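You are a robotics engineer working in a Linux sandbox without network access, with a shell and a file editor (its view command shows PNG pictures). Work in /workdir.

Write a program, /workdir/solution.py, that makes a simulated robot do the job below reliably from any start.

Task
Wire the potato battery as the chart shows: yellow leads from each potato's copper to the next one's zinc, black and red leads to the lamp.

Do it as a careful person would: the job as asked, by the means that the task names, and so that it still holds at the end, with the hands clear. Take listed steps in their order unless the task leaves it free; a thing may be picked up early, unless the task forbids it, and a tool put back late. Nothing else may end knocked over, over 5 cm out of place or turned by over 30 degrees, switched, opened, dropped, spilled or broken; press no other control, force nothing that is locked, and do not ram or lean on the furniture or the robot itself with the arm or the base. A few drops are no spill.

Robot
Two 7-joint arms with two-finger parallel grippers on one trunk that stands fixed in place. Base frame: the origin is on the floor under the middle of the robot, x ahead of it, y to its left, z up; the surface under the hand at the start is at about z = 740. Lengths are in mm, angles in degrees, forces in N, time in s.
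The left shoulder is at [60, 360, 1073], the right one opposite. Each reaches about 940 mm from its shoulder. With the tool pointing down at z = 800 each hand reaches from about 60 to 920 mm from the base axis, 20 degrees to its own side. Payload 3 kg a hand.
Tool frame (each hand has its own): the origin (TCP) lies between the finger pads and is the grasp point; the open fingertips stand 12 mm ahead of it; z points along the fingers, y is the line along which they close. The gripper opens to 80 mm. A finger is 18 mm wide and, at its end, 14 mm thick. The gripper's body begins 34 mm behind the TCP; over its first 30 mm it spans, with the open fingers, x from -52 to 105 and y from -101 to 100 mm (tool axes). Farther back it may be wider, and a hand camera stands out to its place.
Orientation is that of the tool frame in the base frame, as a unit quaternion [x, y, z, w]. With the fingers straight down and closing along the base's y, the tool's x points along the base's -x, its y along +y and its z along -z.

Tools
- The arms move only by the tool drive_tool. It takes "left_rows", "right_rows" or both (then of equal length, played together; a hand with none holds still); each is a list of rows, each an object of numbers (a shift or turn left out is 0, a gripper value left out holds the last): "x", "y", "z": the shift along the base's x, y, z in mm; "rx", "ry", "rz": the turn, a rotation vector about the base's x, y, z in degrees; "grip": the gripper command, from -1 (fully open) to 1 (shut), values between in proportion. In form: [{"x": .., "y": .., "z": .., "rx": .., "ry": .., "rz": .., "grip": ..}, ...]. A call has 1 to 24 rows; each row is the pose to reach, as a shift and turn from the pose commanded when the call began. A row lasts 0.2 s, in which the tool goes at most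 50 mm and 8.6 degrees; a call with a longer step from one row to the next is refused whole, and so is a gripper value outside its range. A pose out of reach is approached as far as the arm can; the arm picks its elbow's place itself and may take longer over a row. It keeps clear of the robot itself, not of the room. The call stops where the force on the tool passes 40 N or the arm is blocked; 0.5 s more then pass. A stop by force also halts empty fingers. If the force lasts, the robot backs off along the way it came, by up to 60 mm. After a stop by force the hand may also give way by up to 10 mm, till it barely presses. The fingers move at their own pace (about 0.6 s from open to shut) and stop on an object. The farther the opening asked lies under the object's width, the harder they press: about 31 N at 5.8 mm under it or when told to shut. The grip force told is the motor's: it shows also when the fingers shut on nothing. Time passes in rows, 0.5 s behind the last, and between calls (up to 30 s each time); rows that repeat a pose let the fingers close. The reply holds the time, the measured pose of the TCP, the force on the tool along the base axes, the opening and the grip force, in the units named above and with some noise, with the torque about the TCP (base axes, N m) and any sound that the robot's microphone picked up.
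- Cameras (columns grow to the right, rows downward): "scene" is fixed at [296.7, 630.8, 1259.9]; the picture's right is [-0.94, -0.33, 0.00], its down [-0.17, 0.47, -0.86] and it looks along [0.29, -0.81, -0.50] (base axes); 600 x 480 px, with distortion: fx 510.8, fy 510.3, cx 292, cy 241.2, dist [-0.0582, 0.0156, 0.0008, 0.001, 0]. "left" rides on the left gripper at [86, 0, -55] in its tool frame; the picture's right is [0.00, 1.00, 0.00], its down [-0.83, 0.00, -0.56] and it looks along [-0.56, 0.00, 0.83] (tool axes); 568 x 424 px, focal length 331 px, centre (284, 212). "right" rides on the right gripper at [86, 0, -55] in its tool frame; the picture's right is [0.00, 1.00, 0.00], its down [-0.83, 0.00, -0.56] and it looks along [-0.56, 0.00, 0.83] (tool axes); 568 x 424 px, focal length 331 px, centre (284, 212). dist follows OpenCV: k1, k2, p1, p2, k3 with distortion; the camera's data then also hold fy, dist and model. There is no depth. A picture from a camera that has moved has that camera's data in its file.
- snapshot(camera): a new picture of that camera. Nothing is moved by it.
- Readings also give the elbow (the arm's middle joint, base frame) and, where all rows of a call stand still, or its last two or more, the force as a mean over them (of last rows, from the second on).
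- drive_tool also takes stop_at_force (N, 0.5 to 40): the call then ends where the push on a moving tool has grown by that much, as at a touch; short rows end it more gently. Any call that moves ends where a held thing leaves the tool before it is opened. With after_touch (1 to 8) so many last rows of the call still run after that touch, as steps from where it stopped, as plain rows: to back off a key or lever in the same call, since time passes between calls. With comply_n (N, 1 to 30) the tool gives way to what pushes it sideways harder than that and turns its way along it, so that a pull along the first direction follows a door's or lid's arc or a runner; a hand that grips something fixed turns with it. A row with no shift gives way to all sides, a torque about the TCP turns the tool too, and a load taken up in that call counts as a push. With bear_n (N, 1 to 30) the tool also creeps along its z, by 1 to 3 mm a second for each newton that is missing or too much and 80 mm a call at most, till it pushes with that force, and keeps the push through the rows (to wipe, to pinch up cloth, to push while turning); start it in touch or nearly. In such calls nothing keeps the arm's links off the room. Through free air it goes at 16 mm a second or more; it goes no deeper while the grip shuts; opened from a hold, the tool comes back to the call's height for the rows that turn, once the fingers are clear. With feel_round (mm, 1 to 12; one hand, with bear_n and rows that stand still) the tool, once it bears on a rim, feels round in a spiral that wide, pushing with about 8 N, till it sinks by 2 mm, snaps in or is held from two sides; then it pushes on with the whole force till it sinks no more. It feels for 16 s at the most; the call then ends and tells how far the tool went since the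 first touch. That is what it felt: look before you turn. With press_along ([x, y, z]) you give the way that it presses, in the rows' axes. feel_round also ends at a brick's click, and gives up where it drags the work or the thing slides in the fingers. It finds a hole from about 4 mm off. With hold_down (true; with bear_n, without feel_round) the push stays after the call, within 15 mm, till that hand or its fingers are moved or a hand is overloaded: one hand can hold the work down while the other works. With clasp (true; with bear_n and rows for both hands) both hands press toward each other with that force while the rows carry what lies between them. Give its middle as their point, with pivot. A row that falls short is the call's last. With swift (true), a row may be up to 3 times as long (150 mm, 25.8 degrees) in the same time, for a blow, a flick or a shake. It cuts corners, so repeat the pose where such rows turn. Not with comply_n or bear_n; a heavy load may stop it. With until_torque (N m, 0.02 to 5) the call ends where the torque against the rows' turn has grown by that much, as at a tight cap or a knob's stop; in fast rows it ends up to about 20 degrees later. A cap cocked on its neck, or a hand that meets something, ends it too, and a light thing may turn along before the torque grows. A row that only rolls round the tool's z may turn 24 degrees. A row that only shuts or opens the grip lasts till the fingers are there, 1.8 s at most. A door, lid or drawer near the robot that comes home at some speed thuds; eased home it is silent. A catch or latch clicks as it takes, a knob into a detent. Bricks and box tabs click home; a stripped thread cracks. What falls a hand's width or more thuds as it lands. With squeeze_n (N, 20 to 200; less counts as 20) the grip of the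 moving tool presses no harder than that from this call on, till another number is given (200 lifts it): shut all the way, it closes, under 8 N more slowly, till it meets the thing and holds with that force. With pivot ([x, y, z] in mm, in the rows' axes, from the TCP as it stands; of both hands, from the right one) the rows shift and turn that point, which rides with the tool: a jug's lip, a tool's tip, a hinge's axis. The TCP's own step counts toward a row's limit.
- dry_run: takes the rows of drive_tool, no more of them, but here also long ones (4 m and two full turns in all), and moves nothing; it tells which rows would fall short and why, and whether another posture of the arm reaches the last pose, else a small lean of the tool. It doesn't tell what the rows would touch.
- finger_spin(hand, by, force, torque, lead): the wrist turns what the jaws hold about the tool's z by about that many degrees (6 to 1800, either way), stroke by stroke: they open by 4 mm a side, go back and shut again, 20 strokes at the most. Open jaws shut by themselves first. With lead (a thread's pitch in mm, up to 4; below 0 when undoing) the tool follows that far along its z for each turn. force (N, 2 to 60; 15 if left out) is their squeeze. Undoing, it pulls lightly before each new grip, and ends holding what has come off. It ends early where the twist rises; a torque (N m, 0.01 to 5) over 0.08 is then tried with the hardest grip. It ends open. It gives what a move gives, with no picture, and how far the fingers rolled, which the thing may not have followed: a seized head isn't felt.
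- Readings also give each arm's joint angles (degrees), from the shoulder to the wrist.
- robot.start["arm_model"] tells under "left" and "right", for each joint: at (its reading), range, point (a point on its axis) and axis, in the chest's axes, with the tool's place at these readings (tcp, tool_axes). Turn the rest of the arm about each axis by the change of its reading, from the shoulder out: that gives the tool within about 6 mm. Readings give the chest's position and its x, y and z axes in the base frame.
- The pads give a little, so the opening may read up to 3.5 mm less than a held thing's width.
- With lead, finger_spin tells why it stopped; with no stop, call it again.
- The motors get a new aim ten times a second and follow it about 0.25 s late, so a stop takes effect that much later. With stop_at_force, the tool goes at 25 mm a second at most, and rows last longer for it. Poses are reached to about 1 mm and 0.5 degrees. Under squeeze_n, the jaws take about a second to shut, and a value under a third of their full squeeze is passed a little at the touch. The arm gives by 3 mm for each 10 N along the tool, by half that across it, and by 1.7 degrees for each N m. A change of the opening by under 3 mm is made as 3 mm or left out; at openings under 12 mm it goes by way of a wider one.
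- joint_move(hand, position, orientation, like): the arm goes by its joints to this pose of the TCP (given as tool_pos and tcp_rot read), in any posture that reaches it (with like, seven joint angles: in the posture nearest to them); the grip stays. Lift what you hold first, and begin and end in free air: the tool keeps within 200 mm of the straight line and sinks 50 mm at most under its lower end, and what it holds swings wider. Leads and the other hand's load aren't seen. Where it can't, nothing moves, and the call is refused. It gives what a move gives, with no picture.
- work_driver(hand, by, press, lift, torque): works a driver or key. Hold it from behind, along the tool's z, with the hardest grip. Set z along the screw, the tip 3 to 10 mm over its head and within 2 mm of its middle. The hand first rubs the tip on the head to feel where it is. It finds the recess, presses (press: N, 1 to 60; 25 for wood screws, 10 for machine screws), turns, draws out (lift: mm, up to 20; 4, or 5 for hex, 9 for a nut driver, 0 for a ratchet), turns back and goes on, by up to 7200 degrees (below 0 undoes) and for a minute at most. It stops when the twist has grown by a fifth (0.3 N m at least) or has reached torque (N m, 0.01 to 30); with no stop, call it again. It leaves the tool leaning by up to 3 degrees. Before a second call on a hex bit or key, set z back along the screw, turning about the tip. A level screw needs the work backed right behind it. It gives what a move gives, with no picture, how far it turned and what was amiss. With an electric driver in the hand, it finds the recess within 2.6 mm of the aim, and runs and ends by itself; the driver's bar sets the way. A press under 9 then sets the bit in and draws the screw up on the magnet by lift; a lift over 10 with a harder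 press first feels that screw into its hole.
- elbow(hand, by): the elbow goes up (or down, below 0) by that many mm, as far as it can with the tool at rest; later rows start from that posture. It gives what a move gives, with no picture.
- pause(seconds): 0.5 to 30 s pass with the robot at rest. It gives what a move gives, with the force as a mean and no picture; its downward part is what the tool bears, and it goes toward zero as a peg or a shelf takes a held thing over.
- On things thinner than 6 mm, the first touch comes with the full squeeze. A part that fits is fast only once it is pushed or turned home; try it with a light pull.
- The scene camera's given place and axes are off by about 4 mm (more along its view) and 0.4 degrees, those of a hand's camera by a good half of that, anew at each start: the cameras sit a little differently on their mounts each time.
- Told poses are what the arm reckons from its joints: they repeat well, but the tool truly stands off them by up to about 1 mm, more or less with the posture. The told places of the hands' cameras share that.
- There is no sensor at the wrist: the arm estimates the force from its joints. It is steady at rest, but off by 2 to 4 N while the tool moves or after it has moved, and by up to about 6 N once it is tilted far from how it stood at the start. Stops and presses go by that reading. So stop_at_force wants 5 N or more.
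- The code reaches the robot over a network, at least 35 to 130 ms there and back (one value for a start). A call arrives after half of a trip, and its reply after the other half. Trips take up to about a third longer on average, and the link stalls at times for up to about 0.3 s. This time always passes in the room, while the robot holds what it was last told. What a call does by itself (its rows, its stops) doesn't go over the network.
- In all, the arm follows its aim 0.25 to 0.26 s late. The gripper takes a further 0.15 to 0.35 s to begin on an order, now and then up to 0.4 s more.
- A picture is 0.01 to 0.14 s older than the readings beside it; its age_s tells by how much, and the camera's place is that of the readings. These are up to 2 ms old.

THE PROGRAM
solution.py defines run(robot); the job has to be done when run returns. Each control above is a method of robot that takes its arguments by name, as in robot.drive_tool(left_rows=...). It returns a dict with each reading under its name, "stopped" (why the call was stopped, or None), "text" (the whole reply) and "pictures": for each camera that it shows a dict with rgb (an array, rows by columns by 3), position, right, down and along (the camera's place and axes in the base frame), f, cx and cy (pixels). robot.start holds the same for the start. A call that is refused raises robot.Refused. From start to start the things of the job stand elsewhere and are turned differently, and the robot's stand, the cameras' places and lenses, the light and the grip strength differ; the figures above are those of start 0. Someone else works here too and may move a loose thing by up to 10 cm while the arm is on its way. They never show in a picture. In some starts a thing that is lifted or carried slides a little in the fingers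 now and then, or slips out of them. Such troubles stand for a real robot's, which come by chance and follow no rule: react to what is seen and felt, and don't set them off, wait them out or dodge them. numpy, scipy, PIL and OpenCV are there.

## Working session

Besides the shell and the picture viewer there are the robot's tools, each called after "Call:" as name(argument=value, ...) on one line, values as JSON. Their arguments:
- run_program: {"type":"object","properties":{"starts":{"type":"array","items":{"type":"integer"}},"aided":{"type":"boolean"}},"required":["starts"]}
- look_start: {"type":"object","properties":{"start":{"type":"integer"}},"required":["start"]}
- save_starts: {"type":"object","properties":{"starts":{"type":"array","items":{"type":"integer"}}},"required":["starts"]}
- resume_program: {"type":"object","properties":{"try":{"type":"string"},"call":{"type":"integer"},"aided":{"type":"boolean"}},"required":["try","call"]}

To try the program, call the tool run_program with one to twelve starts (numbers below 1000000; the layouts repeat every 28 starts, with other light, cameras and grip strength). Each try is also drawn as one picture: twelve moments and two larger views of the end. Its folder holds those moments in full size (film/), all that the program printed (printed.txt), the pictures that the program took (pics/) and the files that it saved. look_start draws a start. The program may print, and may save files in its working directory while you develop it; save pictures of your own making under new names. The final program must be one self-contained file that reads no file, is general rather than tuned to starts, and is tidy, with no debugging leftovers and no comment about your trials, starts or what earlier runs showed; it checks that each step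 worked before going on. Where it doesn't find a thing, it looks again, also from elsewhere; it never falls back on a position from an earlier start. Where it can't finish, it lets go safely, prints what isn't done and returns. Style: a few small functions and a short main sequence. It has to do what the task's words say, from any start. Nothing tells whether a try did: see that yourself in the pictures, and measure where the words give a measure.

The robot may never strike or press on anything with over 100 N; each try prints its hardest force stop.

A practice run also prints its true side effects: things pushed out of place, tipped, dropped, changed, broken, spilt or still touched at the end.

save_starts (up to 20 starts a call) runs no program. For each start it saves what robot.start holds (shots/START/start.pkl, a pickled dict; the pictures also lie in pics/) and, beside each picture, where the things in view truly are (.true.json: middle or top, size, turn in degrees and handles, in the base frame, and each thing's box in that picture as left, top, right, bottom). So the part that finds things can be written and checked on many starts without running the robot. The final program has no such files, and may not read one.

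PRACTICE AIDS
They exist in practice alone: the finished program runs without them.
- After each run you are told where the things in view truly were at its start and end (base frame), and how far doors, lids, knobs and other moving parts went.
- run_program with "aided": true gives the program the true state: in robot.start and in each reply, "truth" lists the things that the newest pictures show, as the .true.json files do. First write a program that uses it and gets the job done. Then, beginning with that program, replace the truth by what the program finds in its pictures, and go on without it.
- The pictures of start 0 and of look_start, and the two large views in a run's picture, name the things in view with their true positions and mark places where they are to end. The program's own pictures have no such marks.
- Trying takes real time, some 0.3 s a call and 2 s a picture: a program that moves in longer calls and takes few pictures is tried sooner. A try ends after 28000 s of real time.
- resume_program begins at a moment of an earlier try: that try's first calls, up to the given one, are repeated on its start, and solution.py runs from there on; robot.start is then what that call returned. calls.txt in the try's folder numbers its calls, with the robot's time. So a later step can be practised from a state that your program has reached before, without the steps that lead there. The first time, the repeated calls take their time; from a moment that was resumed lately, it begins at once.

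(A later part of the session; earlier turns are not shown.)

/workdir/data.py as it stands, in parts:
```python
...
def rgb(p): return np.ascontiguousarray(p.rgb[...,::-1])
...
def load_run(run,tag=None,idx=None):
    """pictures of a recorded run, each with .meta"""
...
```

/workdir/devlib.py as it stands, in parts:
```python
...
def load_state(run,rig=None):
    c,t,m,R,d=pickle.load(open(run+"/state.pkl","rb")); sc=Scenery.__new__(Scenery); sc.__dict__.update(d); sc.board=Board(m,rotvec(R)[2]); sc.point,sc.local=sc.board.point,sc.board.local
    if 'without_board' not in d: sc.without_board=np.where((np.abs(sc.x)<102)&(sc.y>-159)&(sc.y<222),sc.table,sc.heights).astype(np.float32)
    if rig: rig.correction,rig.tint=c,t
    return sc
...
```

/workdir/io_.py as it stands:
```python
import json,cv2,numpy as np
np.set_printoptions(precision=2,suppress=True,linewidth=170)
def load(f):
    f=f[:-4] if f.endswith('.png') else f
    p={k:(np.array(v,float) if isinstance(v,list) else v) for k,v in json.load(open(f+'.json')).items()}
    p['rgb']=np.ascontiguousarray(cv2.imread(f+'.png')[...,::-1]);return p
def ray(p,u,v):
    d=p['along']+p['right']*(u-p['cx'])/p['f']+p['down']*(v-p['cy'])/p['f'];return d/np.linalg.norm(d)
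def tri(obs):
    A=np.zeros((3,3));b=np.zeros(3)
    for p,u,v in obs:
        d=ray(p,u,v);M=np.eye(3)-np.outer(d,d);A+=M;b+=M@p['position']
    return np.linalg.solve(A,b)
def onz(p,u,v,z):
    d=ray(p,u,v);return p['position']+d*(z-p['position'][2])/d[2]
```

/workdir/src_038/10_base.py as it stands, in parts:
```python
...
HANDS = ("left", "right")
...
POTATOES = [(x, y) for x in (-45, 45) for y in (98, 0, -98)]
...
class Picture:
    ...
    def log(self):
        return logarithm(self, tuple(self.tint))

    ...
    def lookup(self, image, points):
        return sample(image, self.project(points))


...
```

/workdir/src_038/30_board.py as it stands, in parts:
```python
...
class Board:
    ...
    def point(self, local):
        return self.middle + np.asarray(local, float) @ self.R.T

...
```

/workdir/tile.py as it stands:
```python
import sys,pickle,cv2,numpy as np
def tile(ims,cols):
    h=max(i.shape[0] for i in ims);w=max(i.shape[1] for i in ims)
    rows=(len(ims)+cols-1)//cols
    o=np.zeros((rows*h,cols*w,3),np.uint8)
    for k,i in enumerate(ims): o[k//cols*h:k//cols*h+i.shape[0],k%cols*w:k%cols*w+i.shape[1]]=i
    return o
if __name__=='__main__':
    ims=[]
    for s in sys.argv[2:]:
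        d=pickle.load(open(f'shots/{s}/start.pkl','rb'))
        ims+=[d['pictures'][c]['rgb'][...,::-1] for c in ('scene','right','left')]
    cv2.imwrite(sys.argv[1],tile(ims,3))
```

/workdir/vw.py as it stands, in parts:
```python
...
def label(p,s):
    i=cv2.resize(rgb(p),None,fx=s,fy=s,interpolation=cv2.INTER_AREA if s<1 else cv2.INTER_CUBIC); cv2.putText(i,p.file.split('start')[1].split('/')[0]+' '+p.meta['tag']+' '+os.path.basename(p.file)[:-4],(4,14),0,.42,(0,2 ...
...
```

```bash
cd /workdir && cat > t80.py <<'E'
from data import *
for r in sorted(glob.glob('runs/03[268]_start*')):
    if not os.path.exists(r+'/state.pkl'): continue
    c=pickle.load(open(r+'/state.pkl','rb'))
    N=open(r+'/notes.txt').read().split('\n')
    b=[float(l.split()[-1]) for l in N if ' board ' in l and 'SETBACK' not in l]
    z=[float(l.split()[4]) for l in N if ' near zinc' in l]
    k=[float(l.split()[4]) for l in N if ' near black' in l]
    print(r[5:],c[1]['left'],c[1]['right'],'board %.2f'%np.median(b),'zinc',np.array(sorted(z)),'black',np.array(k))
E
python t80.py; sed -n 1,60p src/75_take.py
```

```text
032_start112 [0.03 0.   0.11] [0.02 0.   0.11] board nan zinc [0.85 0.86 0.86 0.88 0.89] black []
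032_start114 [0.05 0.   0.09] [0.03 0.   0.11] board nan zinc [0.76 0.81 0.82 0.83 0.85 0.86 0.89] black [1.]
032_start117 [0.01 0.   0.09] [-0.04  0.    0.14] board nan zinc [0.79 0.84 0.86 0.87 0.87 0.87 0.87 0.88 0.88] black [0.74]
032_start118 [-0.01  0.    0.11] [0.04 0.   0.09] board nan zinc [0.81 0.85 0.85 0.85 0.86 0.9  0.91] black [0.96]
032_start120 [0.05 0.   0.08] [0.04 0.   0.1 ] board nan zinc [0.84 0.85 0.85 0.85 0.87 0.87] black [0.86]
032_start124 [0.05 0.   0.07] [0.06 0.   0.08] board nan zinc [0.79 0.8  0.8  0.82 0.82 0.85 0.86] black [0.96]
032_start126 [0.07 0.   0.06] [0.03 0.   0.07] board nan zinc [0.76 0.77 0.82 0.86 0.86 0.89] black [0.9]
032_start128 [0.04 0.   0.09] [0.03 0.   0.09] board nan zinc [0.74 0.8  0.81 0.84 0.85 0.85 0.87] black [0.82]
032_start129 [0.04 0.   0.11] [0.04 0.   0.1 ] board nan zinc [0.75 0.78 0.83 0.84 0.88 0.89] black [0.96]
032_start130 [0.05 0.   0.1 ] [0.03 0.   0.13] board nan zinc [0.8  0.86 0.86 0.87 0.87 0.89] black [0.88]
032_start131 [-0.01  0.    0.15] [-0.05  0.    0.15] board nan zinc [0.76 0.84 0.87 0.87 0.88 0.88 0.88] black [1.08]
032_start132 [0.05 0.   0.1 ] [0.06 0.   0.09] board nan zinc [0.82 0.83 0.85 0.85 0.87 0.88] black [0.86]
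036_start198 [0.1  0.   0.07] [0.01 0.   0.12] board -1.42 zinc [0.75 0.82 0.83 0.84 0.86 0.89] black [0.8]
036_start201 [0.03 0.   0.11] [0.02 0.   0.1 ] board -1.43 zinc [0.81 0.85 0.85 0.86 0.86 0.87 0.92] black [0.88]
036_start202 [0.02 0.   0.11] [0.04 0.   0.11] board -1.36 zinc [0.84 0.84 0.86 0.87 0.87 0.9 ] black [0.97]
036_start204 [0.04 0.   0.1 ] [0.04 0.   0.08] board -1.46 zinc [0.69 0.8  0.82 0.82 0.86 0.86 0.89] black [0.8]
036_start208 [0.01 0.   0.12] [0.04 0.   0.11] board -1.41 zinc [0.85 0.86 0.87 0.87 0.91 0.93] black [1.01]
036_start210 [0.04 0.   0.11] [-0.01  0.    0.13] board -1.42 zinc [0.82 0.82 0.83 0.84 0.88 0.9 ] black [0.94]
036_start212 [0.02 0.   0.11] [0.01 0.   0.13] board -1.08 zinc [0.86 0.87 0.87 0.88 0.89] black []
036_start213 [0.05 0.   0.11] [0.03 0.   0.1 ] board -1.04 zinc [0.81 0.88 0.9 ] black []
036_start215 [0.06 0.   0.07] [0.08 0.   0.07] board -1.41 zinc [0.71 0.83 0.83 0.84 0.85 0.85 0.87] black [0.97]
036_start217 [0.04 0.   0.1 ] [0.03 0.   0.12] board -1.40 zinc [0.76 0.86 0.87 0.87 0.88 0.9  0.92 0.93 0.93] black [0.95]
036_start218 [0.06 0.   0.11] [0.01 0.   0.14] board -1.47 zinc [0.85 0.85 0.87 0.87 0.87 0.9 ] black [0.97]
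036_start219 [0.06 0.   0.06] [0.02 0.   0.09] board -1.40 zinc [0.77 0.81 0.85] black []
038_start214 [0.02 0.   0.1 ] [0.05 0.   0.1 ] board -1.35 zinc [0.76 0.77 0.79 0.8  0.8  0.8  0.82 0.84 0.9 ] black [0.98]
038_start220 [-0.01  0.    0.16] [0.   0.   0.14] board -1.46 zinc [0.79 0.8  0.83 0.86 0.88 0.9  0.92] black [0.94]
038_start221 [0.02 0.   0.11] [0.05 0.   0.07] board -1.42 zinc [0.77 0.81 0.83 0.84 0.9  0.91] black [0.96]
038_start222 [0.03 0.   0.14] [-0.09  0.    0.16] board -0.74 zinc [0.55 0.82 0.86 0.87 0.9  0.9 ] black [0.69 0.56 0.55 0.56 0.56 0.56 0.56 0.56 0.57 0.71 0.53 0.5  0.52 0.52 0.56 0.56 0.57 0.53 0.54 0.54 0.55 0.64 0.56 0.55 0.58 0.57 0.68]
038_start224 [0.07 0.   0.11] [0.03 0.   0.1 ] board -1.44 zinc [0.85 0.86 0.86 0.88 0.89 0.89 0.91] black [0.99]
038_start228 [0.03 0.   0.1 ] [0.02 0.   0.11] board -1.46 zinc [0.82 0.84 0.84 0.84 0.84 0.88] black [1.01]
038_start230 [0.   0.   0.11] [0.03 0.   0.09] board -1.44 zinc [0.8  0.85 0.86 0.86 0.87 0.89 0.9 ] black [0.96]
038_start236 [0.08 0.   0.07] [-0.03  0.    0.11] board -1.43 zinc [0.82 0.83 0.84 0.87 0.87 0.9 ] black [1.]
038_start240 [0.05 0.   0.1 ] [0.03 0.   0.12] board -1.45 zinc [0.71 0.78 0.82 0.82 0.83 0.84 0.84 0.85] black [0.88]
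038_start241 [0.07 0.   0.06] [0.04 0.   0.09] board -1.48 zinc [0.74 0.76 0.77 0.81 0.83 0.86 0.88] black [0.94]
038_start244 [0.05 0.   0.11] [0.06 0.   0.09] board -1.44 zinc [0.82 0.86 0.87 0.88 0.88 0.88 0.89 0.99] black [1.]
038_start247 [0.06 0.   0.08] [0.07 0.   0.06] board -1.42 zinc [0.82 0.84 0.85 0.85 0.86 0.88 0.89] black [0.92]


# ---------------------------------------------------------------- getting ready

def rest(hand):
    return np.array([360.0, 530 * SIDE[hand], 1070]), frame(-Z, -X)


def find_board(rig):
    """The middle of the potatoes, looked for from one place after another."""
    for shift in ([0, 0, 0], [100, 0, 30], [0, 150, 30], [0, -150, 30], [-80, 0, 30]):
        eyes = {"left": np.array([430.0, 100, 1160]) + shift, "right": np.array([430.0, -260, 1160]) + shift}
        rig.move({hand: viewpoint(eye, eye + [110, -40 * SIDE[hand], -420], -X) for hand, eye in eyes.items()})
        middle = rough_board([rig.look(hand) for hand in HANDS])
        if middle is not None:
            return middle
    raise Setback("the board was not seen")


def circle_board(rig, hand, middle):
    """Pictures of the potatoes from several sides, for the camera's calibration."""
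    side, pictures = SIDE[hand], []
    rig.move({OTHER[hand]: rest(OTHER[hand])})
    for bearing, radius in ((120, 60), (75, 170), (30, 30), (140, 40), (215, 150)):
        outward, target = turn(Z, side * bearing) @ X, middle + 30 * side * Y
        rig.move({hand: rig.within_reach(hand, viewpoint(target + radius * outward + 230 * Z, target + 20 * outward, outward))})
        pictures.append(rig.look(hand))
    return pictures


def get_ready(rig, aside):
    """Calibrates the cameras and maps what stands on the table; the views are set aside by some way."""
    middle = find_board(rig)
    overview = survey(rig, middle + aside * Y)
    pictures = overview + [picture for hand in HANDS for picture in circle_board(rig, hand, middle + aside * Y)]
    board, rig.correction = calibrate(pictures, middle)
    rig.tint = {hand: tint_of([p for p in pictures if p.hand == hand], board) for hand in HANDS}
    for picture in pictures:
        picture.tint = rig.tint[picture.hand]
    return Scenery(board, overview)


# ---------------------------------------------------------------- taking a lead up

def way_to(rig, scenery, hand, position, R):
    """The stations on the way from rest to a pose over the table: the hand turns well clear of chart and wall."""
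    above = np.r_[position[:2], scenery.table + 320]
    clear = above - X * max(scenery.local(above)[0] - 70, 0)
    return [rig.within_reach(hand, (clear, R)), rig.within_reach(hand, (above, R)), (position + 70 * Z, R), (position, R)]


def choose_grasp(rig, scenery, grasps, handicap):
    """The best grasp that one of the arms can make."""
    options = [(grasp.cost + handicap[hand] + max(stretch - 740, 0), grasp, hand)
               for grasp in grasps for hand in HANDS if (stretch := rig.stretch(hand, (grasp.position, grasp.R))) < 790]
    for _, grasp, hand in sorted(options, key=lambda option: option[0])[:80]:
        if rig.can_go(hand, way_to(rig, scenery, hand, grasp.position, grasp.R)):
            return grasp, hand
    raise Setback("no way was found to take hold of a lead")
numpy/_core/fromnumeric.py:3860: RuntimeWarning: Mean of empty slice.
  return _methods._mean(a, axis=axis, dtype=dtype,
numpy/_core/_methods.py:144: RuntimeWarning: invalid value encountered in scalar divide
  ret = ret.dtype.type(ret / rcount)
```

```bash
cd /workdir && cat > t81.py <<'E'
from data import *
from tile import tile
ims=[]
for r in sorted(glob.glob('runs/03[268]_start*')):
    sc=load_state(r); b=sc.board
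    P=load_run(r,idx=set(range(0,33)))
    out=r[5:]
    for h in HANDS:
        Q=[p for p in P if p.hand==h]
        pts=b.point([(x,y,0) for x,y in POTATOES])
        fl=np.concatenate([p.lookup(p.rgb.astype(np.float32),pts)[p.lookup(p.clear,pts)>.9] for p in Q])
        # pads / fingers
        g=np.median([p.rgb[300:] for p in Q],0)
        L=np.log(g+10.)
        dark=ndimage.binary_opening(g.mean(2)<.6*np.median(g.mean(2)),np.ones((5,5)))
        d=np.median(L[dark],0)
        out+=' | %s flesh %s tint %s pad %s %s'%(h[0],np.median(fl,0).round(),Q[0].tint[[0,2]],(d-d[1])[[0,2]],np.median(g[dark],0).round())
    print(out)
    if r[-3:] in('222','224','131','117'): ims+= [rgb([p for p in P if p.hand==h][-2]) for h in HANDS]
cv2.imwrite('view/a.png',tile([cv2.resize(i,None,fx=.75,fy=.75) for i in ims],4))
E
python t81.py
```

```text
Traceback (most recent call last):
  File "/workdir/t81.py", line 11, in <module>
    fl=np.concatenate([p.lookup(p.rgb.astype(np.float32),pts)[p.lookup(p.clear,pts)>.9] for p in Q])
ValueError: need at least one array to concatenate
```

View /workdir/view/a.png

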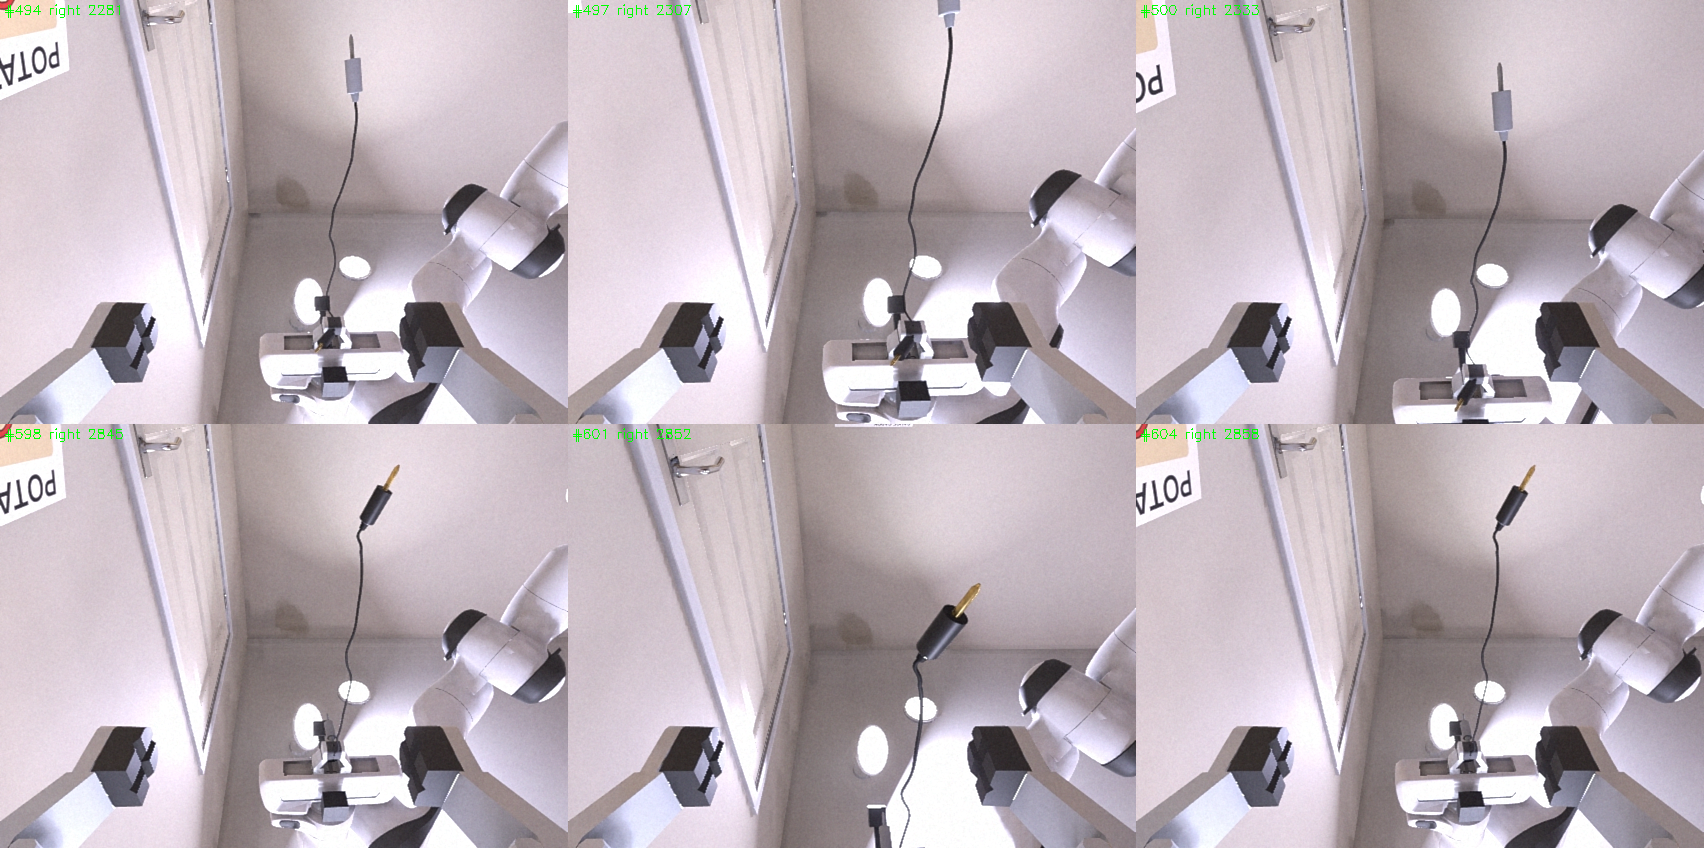

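```bash
cd /workdir && for r in runs/03[268]_start*; do echo -n "$r $(ls $r/pics 2>/dev/null | wc -l); "; done; echo; df -h . | tail -1
sed -i "s/    out=r\[5:\]/    if len(P)<30: continue\n    out=r[5:]/" t81.py; python t81.py
```

```text
runs/032_start112 0; runs/032_start114 0; runs/032_start117 0; runs/032_start118 0; runs/032_start120 0; runs/032_start124 0; runs/032_start126 0; runs/032_start128 0; runs/032_start129 0; runs/032_start130 0; runs/032_start131 0; runs/032_start132 0; runs/036_start198 948; runs/036_start201 1214; runs/036_start202 1000; runs/036_start204 1292; runs/036_start208 1156; runs/036_start210 1034; runs/036_start212 1916; runs/036_start213 1492; runs/036_start215 1084; runs/036_start217 1138; runs/036_start218 1140; runs/036_start219 1520; runs/038_start214 1340; runs/038_start220 956; runs/038_start221 954; runs/038_start222 2658; runs/038_start224 1104; runs/038_start228 998; runs/038_start230 976; runs/038_start236 1132; runs/038_start240 1176; runs/038_start241 1186; runs/038_start244 1216; runs/038_start247 1330; 
/dev/vda        252G   14G   68G  17% /
036_start198 | l flesh [224. 187. 141.] tint [0.1  0.07] pad [0.17 0.04] [48. 39. 41.] | r flesh [207. 184. 147.] tint [0.01 0.12] pad [0.07 0.06] [43. 40. 42.]
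036_start201 | l flesh [171. 149. 119.] tint [0.03 0.11] pad [0.07 0.07] [34. 31. 34.] | r flesh [201. 180. 141.] tint [0.02 0.1 ] pad [0.08 0.03] [42. 38. 39.]
036_start202 | l flesh [223. 199. 162.] tint [0.02 0.11] pad [0.08 0.06] [43. 39. 42.] | r flesh [228. 199. 159.] tint [0.04 0.11] pad [0.1  0.05] [50. 44. 47.]
036_start204 | l flesh [214. 185. 145.] tint [0.04 0.1 ] pad [0.1  0.04] [43. 38. 40.] | r flesh [215. 187. 146.] tint [0.04 0.08] pad [0.11 0.02] [45. 40. 40.]
036_start208 | l flesh [197. 178. 145.] tint [0.01 0.12] pad [0.04 0.08] [38. 36. 40.] | r flesh [209. 183. 147.] tint [0.04 0.11] pad [0.11 0.06] [44. 38. 42.]
036_start210 | l flesh [204. 177. 138.] tint [0.04 0.11] pad [0.09 0.06] [39. 35. 38.] | r flesh [229. 213. 175.] tint [-0.01  0.13] pad [0.05 0.06] [48. 45. 48.]
036_start212 | l flesh [196. 174. 138.] tint [0.02 0.11] pad [0.08 0.06] [42. 38. 41.] | r flesh [202. 182. 147.] tint [0.01 0.13] pad [0.07 0.05] [41. 38. 40.]
036_start213 | l flesh [219. 191. 152.] tint [0.05 0.11] pad [0.1  0.08] [45. 40. 44.] | r flesh [204. 181. 142.] tint [0.03 0.1 ] pad [0.09 0.04] [42. 38. 40.]
036_start215 | l flesh [185. 159. 121.] tint [0.06 0.07] pad [0.11 0.05] [37. 32. 34.] | r flesh [219. 182. 140.] tint [0.08 0.07] pad [0.13 0.02] [46. 39. 40.]
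036_start217 | l flesh [217. 191. 150.] tint [0.04 0.1 ] pad [0.1  0.08] [44. 39. 43.] | r flesh [239. 210. 169.] tint [0.03 0.12] pad [0.1  0.05] [52. 46. 49.]
036_start218 | l flesh [244. 206. 163.] tint [0.06 0.11] pad [0.12 0.07] [50. 43. 47.] | r flesh [213. 191. 159.] tint [0.01 0.14] pad [0.09 0.09] [44. 40. 44.]
036_start219 | l flesh [252. 214. 164.] tint [0.06 0.06] pad [0.13 0.02] [57. 49. 50.] | r flesh [208. 187. 146.] tint [0.02 0.09] pad [0.08 0.04] [45. 41. 43.]
038_start214 | l flesh [254. 227. 175.] tint [0.02 0.1 ] pad [0.11 0.05] [55. 48. 51.] | r flesh [227. 196. 154.] tint [0.05 0.1 ] pad [0.12 0.04] [48. 42. 44.]
038_start220 | l flesh [228. 209. 172.] tint [-0.01  0.16] pad [0.04 0.14] [45. 43. 51.] | r flesh [213. 194. 161.] tint [0.   0.14] pad [0.06 0.07] [43. 40. 44.]
038_start221 | l flesh [213. 190. 149.] tint [0.02 0.11] pad [0.08 0.06] [44. 40. 43.] | r flesh [208. 178. 139.] tint [0.05 0.07] pad [0.13 0.01] [45. 38. 39.]
038_start222 | l flesh [214. 191. 155.] tint [0.03 0.14] pad [0.08 0.08] [43. 39. 43.] | r flesh [254. 253. 209.] tint [-0.09  0.16] pad [0.06 0.08] [64. 59. 64.]
038_start224 | l flesh [236. 198. 157.] tint [0.07 0.11] pad [0.13 0.06] [48. 41. 44.] | r flesh [214. 187. 148.] tint [0.03 0.1 ] pad [0.09 0.04] [43. 38. 40.]
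038_start228 | l flesh [215. 191. 150.] tint [0.03 0.1 ] pad [0.07 0.06] [46. 42. 45.] | r flesh [180. 159. 125.] tint [0.02 0.11] pad [0.07 0.06] [34. 32. 34.]
038_start230 | l flesh [219. 201. 159.] tint [0.   0.11] pad [0.04 0.06] [43. 41. 44.] | r flesh [223. 198. 156.] tint [0.03 0.09] pad [0.1  0.04] [50. 44. 46.]
038_start236 | l flesh [217. 184. 142.] tint [0.08 0.07] pad [0.12 0.02] [45. 39. 40.] | r flesh [197. 184. 148.] tint [-0.03  0.11] pad [0.02 0.05] [40. 40. 42.]
038_start240 | l flesh [222. 192. 150.] tint [0.05 0.1 ] pad [0.09 0.06] [47. 42. 45.] | r flesh [215. 190. 155.] tint [0.03 0.12] pad [0.09 0.08] [46. 40. 44.]
038_start241 | l flesh [206. 175. 135.] tint [0.07 0.06] pad [0.12 0.04] [42. 36. 38.] | r flesh [228. 196. 154.] tint [0.04 0.09] pad [0.11 0.02] [48. 42. 44.]
038_start244 | l flesh [207. 180. 140.] tint [0.05 0.11] pad [0.08 0.06] [43. 39. 42.] | r flesh [205. 177. 137.] tint [0.06 0.09] pad [0.11 0.03] [42. 36. 38.]
038_start247 | l flesh [208. 178. 135.] tint [0.06 0.08] pad [0.12 0.04] [44. 38. 40.] | r flesh [219. 183. 139.] tint [0.07 0.06] pad [0.13 0.01] [46. 40. 40.]
```

```bash
cd /workdir && cat > t82.py <<'E'
from data import *
from tile import tile
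rows=[];ims=[]
for r in sorted(glob.glob('runs/03[68]_start*')):
    sc=load_state(r); b=sc.board
    P=load_run(r,idx=set(range(2,33)))
    for h in HANDS:
        Q=[p for p in P if p.hand==h]
        pts=b.point([(x,y,0) for x,y in POTATOES])
        fl=np.median(np.concatenate([p.lookup(p.rgb.astype(np.float32),pts)[p.lookup(p.clear,pts)>.9] for p in Q]),0)
        grey = np.percentile([picture.rgb[300:].mean(2) for picture in Q], 70, axis=0)
        dark = ndimage.binary_opening(grey < 0.6 * np.median(grey), np.ones((3, 3)))
        labels = ndimage.label(dark)[0]
        pads = [np.bincount(half[half > 0], minlength=1).argmax() for half in np.array_split(labels, 2, axis=1)]
        m=ndimage.binary_erosion(np.isin(labels,pads),iterations=3)
        c=np.median([p.rgb[300:][m].mean(0) for p in Q],0)
        rows.append(np.r_[np.log(fl+10),np.log(c+10),m.sum(),fl.max()])
        if r[-3:] in('222','224'):
            i=rgb(Q[5]).copy(); i[300:][m&(np.indices(m.shape).sum(0)%2==0)]=(0,255,0); ims+=[i,rgb(Q[-2])]
A=np.array(rows); ok=A[:,7]<248
F=A[:,:3]-A[:,1:2]-[.09,0,-.33]; C=A[:,3:6]-A[:,4:5]
print('diff',(F-C)[ok].mean(0).round(3),(F-C)[ok].std(0).round(3),'light',(A[:,1]-A[:,4])[ok].mean(),(A[:,1]-A[:,4])[ok].std(),'pad G',A[ok,4].mean(),A[ok,4].std(),'n',A[:,6].min(),A[:,6].max())
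print(np.exp(A[ok,3:6].mean(0))-10, F[ok].mean(0).round(3))
print((F-C)[~ok],A[~ok])
for k in(0,2): print(np.polyfit(C[ok,k],F[ok,k],1))
print(np.polyfit(A[ok,4],A[ok,1],1))
cv2.imwrite('view/a.png',tile([cv2.resize(i,None,fx=.75,fy=.75) for i in ims],4))
E
python t82.py
```

```text
diff [-0.05  0.    0.05] [0.01 0.   0.01] light 1.3940292879318927 0.02533510789615933 pad G 3.8868384264201854 0.06903348889140047 n 5686.0 8700.0
[43.1  38.76 41.73] [0.04 0.   0.11]
[[-0.04  0.    0.03]
 [-0.08  0.    0.05]
 [-0.12  0.    0.08]] [[   5.56    5.4     5.13    4.17    4.06    4.09 7459.    249.77]
 [   5.58    5.47    5.24    4.17    4.08    4.12 7109.    254.28]
 [   5.58    5.57    5.4     4.28    4.24    4.32 6309.    254.25]]
[ 0.88 -0.04]
[0.94 0.05]
[0.86 1.92]
```

View /workdir/view/a.png

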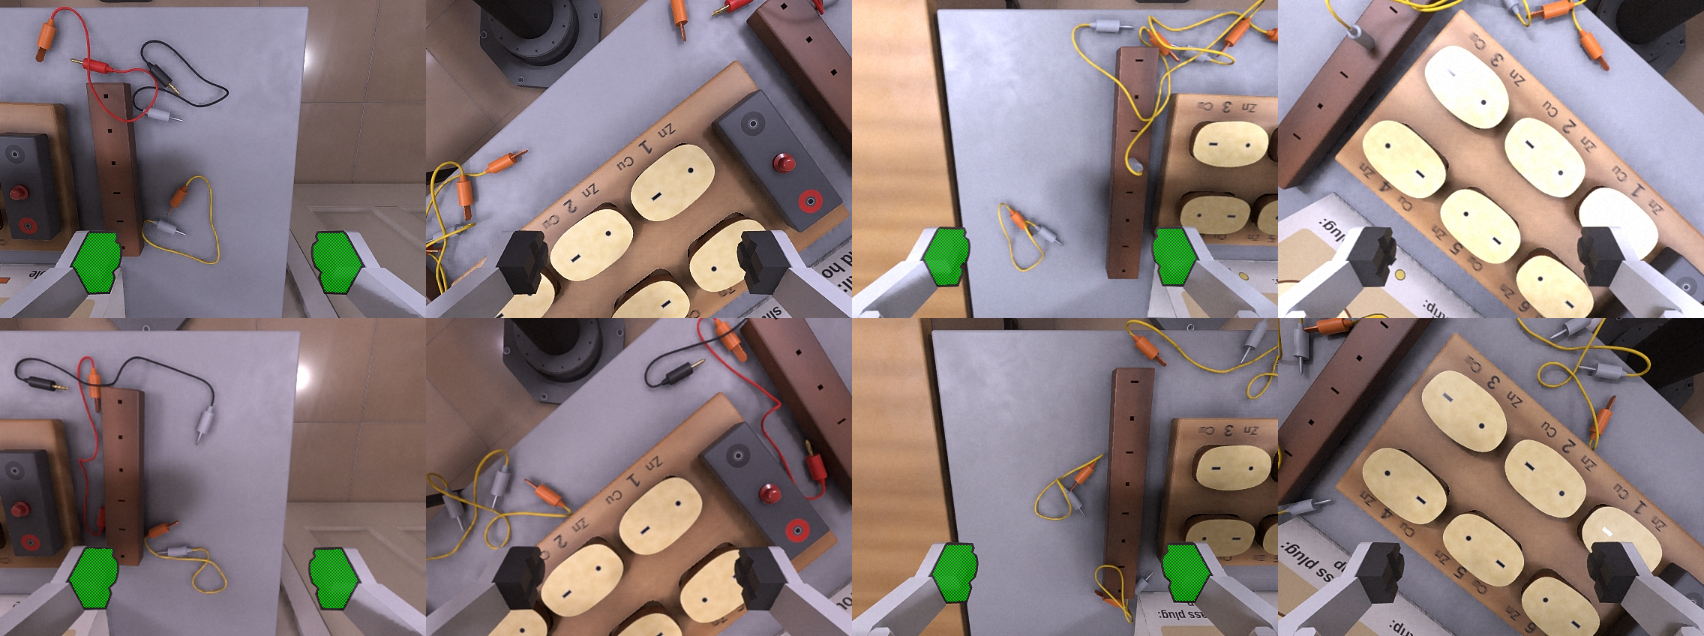

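```bash
cd /workdir && cat src/85_insert.py; grep -n "light" src/*.py | grep -v "^src/10"; grep -n "hold \|SEATED\|sight\|hole" runs/038_start222/notes.txt | head -60
```

```text
# ---------------------------------------------------------------- plugging in

TRIES = [(0, 0, 0), (0, 0, 0), (1.3, 0, 20), (-1.3, 0, -20), (0, 1.2, 0), (0, -1.2, 0), (2.6, 0, -40), (-2.6, 0, 40),
         (0, 0, 0), (0, 0, 65), (0, 0, -65), (0, 0, 0)]
ROLLS = (5, -5, 10, -10, 15, -15)
LANDINGS = box_points((0, -5, 5, -10, 10), (0, -6, 6, -12, 12), [0])


def plumb(hand, scenery, held):
    """Tool axes that set the held plug upright, with its strip along the slits."""
    R = upright(hand, scenery)
    R = level_with(R @ held.axis, -Z) @ R
    across, along, _ = R @ held.strip @ scenery.board.R
    return turn(Z, np.degrees(np.arctan(across / (along + 1e-9)))) @ R


def steer(rig, hand, position, R):
    """Goes to a pose and takes out what the joints' friction leaves of the error."""
    rig.move({hand: (position, R)}, 8)
    for _ in range(3):
        error = position - rig.pose(hand)[0]
        if np.linalg.norm(error * [1, 1, 0.5]) > 0.45:
            rig.shift(hand, error)


def hover(rig, hand, scenery, held, hole):
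    """Holds the tip just over a hole; returns the plug as it sits in the fingers now."""
    for _ in range(3):
        R = plumb(hand, scenery, held)
        rig.move({hand: (hole + 14 * Z - R @ held.at(REACH), R)}, 15)
        before, held = held, fit_held(rig.look(hand), rig.pose(hand), held)
        note(rig, 'hold', hand, rig.width(hand), held.score, held.middle, held.axis[0], true_error(rig, held.in_room(rig.pose(hand)), rig.pose(hand)[1]))  # dev
        if not rig.has_plug(hand) or abs(held.axis[0]) > 0.33:
            raise Setback("the plug slipped in the fingers")
        if angle(before.axis, held.axis) < 3 and np.linalg.norm(before.middle - held.middle) < 3:
            break
    return held


def sight(rig, hand, scenery, hole, reach):
    """The hole's place as the hovering hand's camera sees it within some reach, once two findings agree."""
    find, (position, R), findings = find_hole if scenery.board.local(hole)[1] < 150 else find_socket, rig.aim[hand], [hole]
    for aside, rise in ((0, 0), (10, 6), (-10, 6), (0, 20)):
        if rise:
            rig.move({hand: (position + aside * R[:, 1] + rise * Z, R)})
        picture = rig.look(hand)
        pixel = find(picture, hole, reach)
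        note(rig, 'sight', None if pixel is None else (picture.on_level(pixel, hole[2]) - hole) @ R)  # dev
        if pixel is not None:
            findings.append(picture.on_level(pixel, hole[2]))
            if any(np.linalg.norm(findings[-1] - other) < 1.5 for other in findings[:-1]):
                return findings[-1]
    return hole


def cord_gaps(picture, tip, hole, feet):
    """For each of the feet, how far the way down to it from the held tip's height stays from the cords in a picture."""
    scale = picture.f / np.linalg.norm(tip - picture.eye)

    def without(image, start, end, width):
        return cv2.line(image, *picture.project(np.array([start, end])).round().astype(int).tolist(), 0, round(width * scale))

    black = without(cord_map(picture, "black"), hole - 3 * Y, hole + 3 * Y, 6)
    cords = np.max([cord_map(picture, "yellow"), cord_map(picture, "red"), black], 0)
    labels = ndimage.label(without(without(cords, tip - Z, tip + TIP * Z, 4), tip + (TIP + 4) * Z, tip + (TIP + BODY) * Z, 17) > 0.5)[0]
    room = cv2.distanceTransform(np.uint8((labels == 0) | (np.bincount(labels.ravel())[labels] < 50)), cv2.DIST_L2, 3) / scale
    way = np.linspace(0, tip[2] - hole[2], 8)[:, None, None] * Z + np.outer((-3, 3), picture.pose[1][:, 0])
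    return picture.lookup(room, feet[:, None, None] + way).min((1, 2))


def come_down(rig, hand, held, touch, R, shunned):
    """Lowers the tip at a landing near the hole where it takes no cord under it; returns the landing's offset.

    Landings that were tried in vain are shunned.
    """
    offsets, hole = LANDINGS @ R.T * [1, 1, 0], touch + R @ held.at(REACH)
    landing = 0
    for looks_left in range(6, -1, -1):
        for height in (14, 5):
            rig.move({hand: (touch + offsets[landing] + height * Z, R)}, 10)
            gaps = cord_gaps(rig.look(hand), held.in_room(rig.pose(hand)).at(REACH), hole, hole + offsets)
            note(rig, 'gap', LANDINGS[landing], height, gaps[landing], gaps.max())  # dev
            clear = gaps[landing] > 2.8 and (landing > 0 or not shunned[0])
            if not clear:
                break
        shunned[landing] += 3
        if clear or not looks_left:
            return offsets[landing]
        rig.move({hand: (touch + offsets[landing] + 40 * Z, R)}, 15)
        landing = 1 + (np.minimum(gaps, 7) - 0.1 * np.linalg.norm(offsets, axis=1) - shunned)[1:].argmax()
        rig.move({hand: (touch + offsets[landing] + 40 * Z, R)}, 15)


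def line_up(rig, hand, touch, R, offset):
    """Brings the tip to just above the hole and tells how high; from a landing aside it slides there, pushing cords out of its way."""
    height = 0.6 if offset.any() else 1.8
    if offset.any():
        steer(rig, hand, touch + offset + height * Z, R)
        note(rig, 'landed', rig.pose(hand)[0][2] - touch[2], rig.aim[hand][0][2] - touch[2], rig.force(hand))  # dev
        rig.shift(hand, -offset - 5 * unit(offset), 3)
        note(rig, 'slid', rig.pose(hand)[0][2] - touch[2], rig.force(hand))  # dev
    steer(rig, hand, touch + height * Z, R)
    if offset.any(): rig.look(hand)  # dev
    return height


def enters(rig, hand, held, touch, R, height, mouth):
    """Presses the tip lightly down from a height just above where it touches; tells whether it sinks in.

    A strip that sticks deeper than the slit's mouth is rolled to and fro till it is in line; higher up it may stand on a cord.
    """
    tip, free, roll = rig.aim[hand][0] - height * Z + R @ held.at(REACH), rig.force(hand), 0

    def press(steps):
        rig.drive({hand: [(tip - depth * Z - turn(Z, by) @ R @ held.at(REACH), turn(Z, by) @ R) for depth, by in steps + steps[-1:]]})
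        note(rig, 'probe', steps[-1][0], touch[2] - rig.pose(hand)[0][2], steps[-1][1], rig.force(hand) - free)  # dev
        return touch[2] - rig.pose(hand)[0][2], (rig.force(hand) - free)[2]

    sunk, push = press([(2, 0), (4, 0), (6, 0)])
    rolls = list(ROLLS) if held.kind == "copper" and sunk > mouth else []
    for depth in (8, 10, 12, 14, 16):
        while rolls and push > 7.5 and sunk < 5.2:
            sunk, push = press([(depth - 2, by) for by in np.linspace(roll, rolls[0], 5)[1:]])
            roll = rolls.pop(0)
        if sunk >= 7 or push > (17 if sunk > 2.5 else 7.5):
            break
        sunk, push = press([(depth, roll)])
    return sunk >= 7


def find_way_in(rig, hand, scenery, held, hole):
    """Gets the tip into the hole, with small changes of place and roll from one try to the next.

    A strip would wedge a cord into its slit, so its way down is always looked at first.
    """
    shunned = np.zeros(len(LANDINGS))
    for count, (ahead, aside, spin) in enumerate(TRIES):
        held = hover(rig, hand, scenery, held, hole)
        seen = sight(rig, hand, scenery, hole, 10.0 if count else 3.5)
        R = turn(Z, spin * (held.kind == "copper")) @ plumb(hand, scenery, held)
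        touch = seen + R @ ([ahead, aside, 0] - held.at(REACH))
        shunned[0] = count
        offset = come_down(rig, hand, held, touch, R, shunned) if count or held.kind == "copper" else np.zeros(3)
        if enters(rig, hand, held, touch, R, line_up(rig, hand, touch, R, offset), mouth=2.3 if count < 2 else -0.6):
            return seen
        note(rig, 'miss')  # dev
        rig.look(hand)  # dev
        rig.move({hand: (touch + 8 * Z, rig.aim[hand][1])}, 8)
    raise Setback("the plug did not enter its hole")


def push_home(rig, hand, limit):
    """Pushes straight down, giving way sideways, till the plug is heard to snap in or the force is reached."""
    snaps = rig.snaps
    for _ in range(17):
        position, R = rig.aim[hand]
        stopped = rig.drive({hand: [(position + 0.15 * rig.force(hand) * [1, 1, 0] - 2 * Z, R)] * 2})
        if (stopped and "held thing" not in stopped) or rig.snaps > snaps or rig.force(hand)[2] > limit:
            break
    note(rig, 'push', rig.snaps > snaps, rig.pose(hand)[0][2], rig.force(hand))  # dev
    lowest = rig.pose(hand)[0]
    rig.drive({hand: [(lowest - 1.5 * Z, R)] * 2})
    note(rig, 'eased', rig.pose(hand)[0][2] - lowest[2], rig.force(hand))  # dev
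    return lowest[2]


def press_sleeve(rig, hand, hole):
    """Sets the fingertips round a standing plug's sleeve and presses on its back; tells whether it is home then."""
    rig.grip(hand, 22)
    R, snaps = rig.aim[hand][1], rig.snaps
    rig.shift(hand, (hole[2] + BODY + 26 - rig.aim[hand][0][2]) * Z, 10)
    rig.move({hand: (hole + (BODY + 26) * Z, level_with(R[:, 2], -Z) @ R)}, 10)
    rig.grip(hand, 8)
    return 7 < push_home(rig, hand, 34) - hole[2] - BODY < 13.2 or rig.snaps > snaps


def carry_to(rig, scenery, hand, hole, partner=None):
    """Brings the held plug to just above a hole; the partner hand keeps its offset."""
    R = upright(hand, scenery)
    for rise, step in ((130, 35), (20, 20)):
        goals = {hand: (hole + (GRIP_APART + TIP + rise) * Z, R)}
        if partner:
            goals[partner] = beside(rig, partner, goals[hand][0])
        rig.move(goals, step)


def beside(rig, helper, position):
    """Where the helper holds a lead's second plug while the first is plugged in."""
    return rig.within_reach(helper, (position + 150 * SIDE[helper] * Y + 130 * Z, sideways(helper, V_PITCH)))
src/30_board.py:47:    light = picture.lookup(picture.light, middles[:, None, None] + rings)
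src/30_board.py:48:    roundness = light.mean(2).var(1) / (light.var((1, 2)) + 0.002)
src/30_board.py:104:    """The board's place by the outlines of its potatoes; it is light and may have been pushed aside."""
src/40_cords.py:13:        value = -(picture.light + 1.5 * np.maximum(np.abs(picture.warm) + np.abs(picture.yellow) - 0.2, 0)) / 0.6
src/50_plugs.py:12:        return near(0.58, 0.62, 0.22, 0.3) * np.clip((picture.light - 3.5) / 0.4, 0, 1)
src/50_plugs.py:16:        return near(0, 0, 0.15, 0.15) * np.clip((4.55 - picture.light) / 0.35, 0, 1)
src/50_plugs.py:17:    return near(0, 0, 0.09, 0.09) * np.clip((picture.light - 3.9) / 0.3, 0, 1)
src/85_insert.py:110:    """Presses the tip lightly down from a height just above where it touches; tells whether it sinks in.
30: 616 #142 hold right 12 0.65 [-0.38 -0.38 7.8] 0.01 
31: 616 #143 sight [-0.18 -0.31 -0]
37: 636 #144 SEATED 2Zn
40: 672 #153 hold right 12 0.7 [-1.12 -0.36 7.8] -0.03 
41: 672 #154 sight [-0.8 -0.47 -0]
50: 694 #157 SEATED 1Cu
77:1112 #237 hold right 12 0.58 [0.12 -0.25 7.4] 0 
78:1112 #238 sight [-0.42 -0.27 0]
84:1131 #239 SEATED 3Zn
87:1168 #248 hold right 12 0.66 [-0.63 -0.37 9.5] -0.01 
88:1168 #249 sight None
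89:1169 #250 sight None
90:1170 #251 sight [-0.19 -0.15 -0]
98:1191 #254 SEATED 2Cu
122:1446 #312 hold right 12 0.58 [-0.18 -0.38 8.2] -0.01 
123:1446 #313 sight [-0.05 -0.33 -0]
130:1468 #314 SEATED 4Zn
133:1504 #323 hold right 12 0.63 [0.72 -0.46 8.6] -0.01 
134:1504 #324 sight [0.14 -0.23 0]
146:1542 #327 SEATED 3Cu
170:1786 #383 hold right 12 0.54 [-0.09 -0.34 9.5] 0.03 
171:1786 #384 sight [0.14 -0.34 -0]
178:1807 #385 SEATED 5Zn
181:1843 #394 hold right 12 0.74 [-0.96 -0.37 7.2] 0.01 
182:1843 #395 sight None
183:1844 #396 sight None
184:1845 #397 sight None
185:1846 #398 sight None
197:1879 #403 SEATED 4Cu
217:2073 #450 hold right 11.6 0.68 [-0.58 -0.33 7.4] -0.01 
218:2073 #451 sight None
219:2074 #452 sight None
220:2075 #453 sight None
221:2076 #454 sight None
233:2110 #459 SEATED 5Cu
236:2142 #463 hold right 12 0.6 [-2.6 -0.25 7.8] 0.06 
237:2143 #464 hold right 12 0.6 [-2.7 -0.41 7.9] 0.05 
238:2143 #465 sight [0.38 -0.15 -0.02]
244:2163 #466 SEATED 6Zn
```

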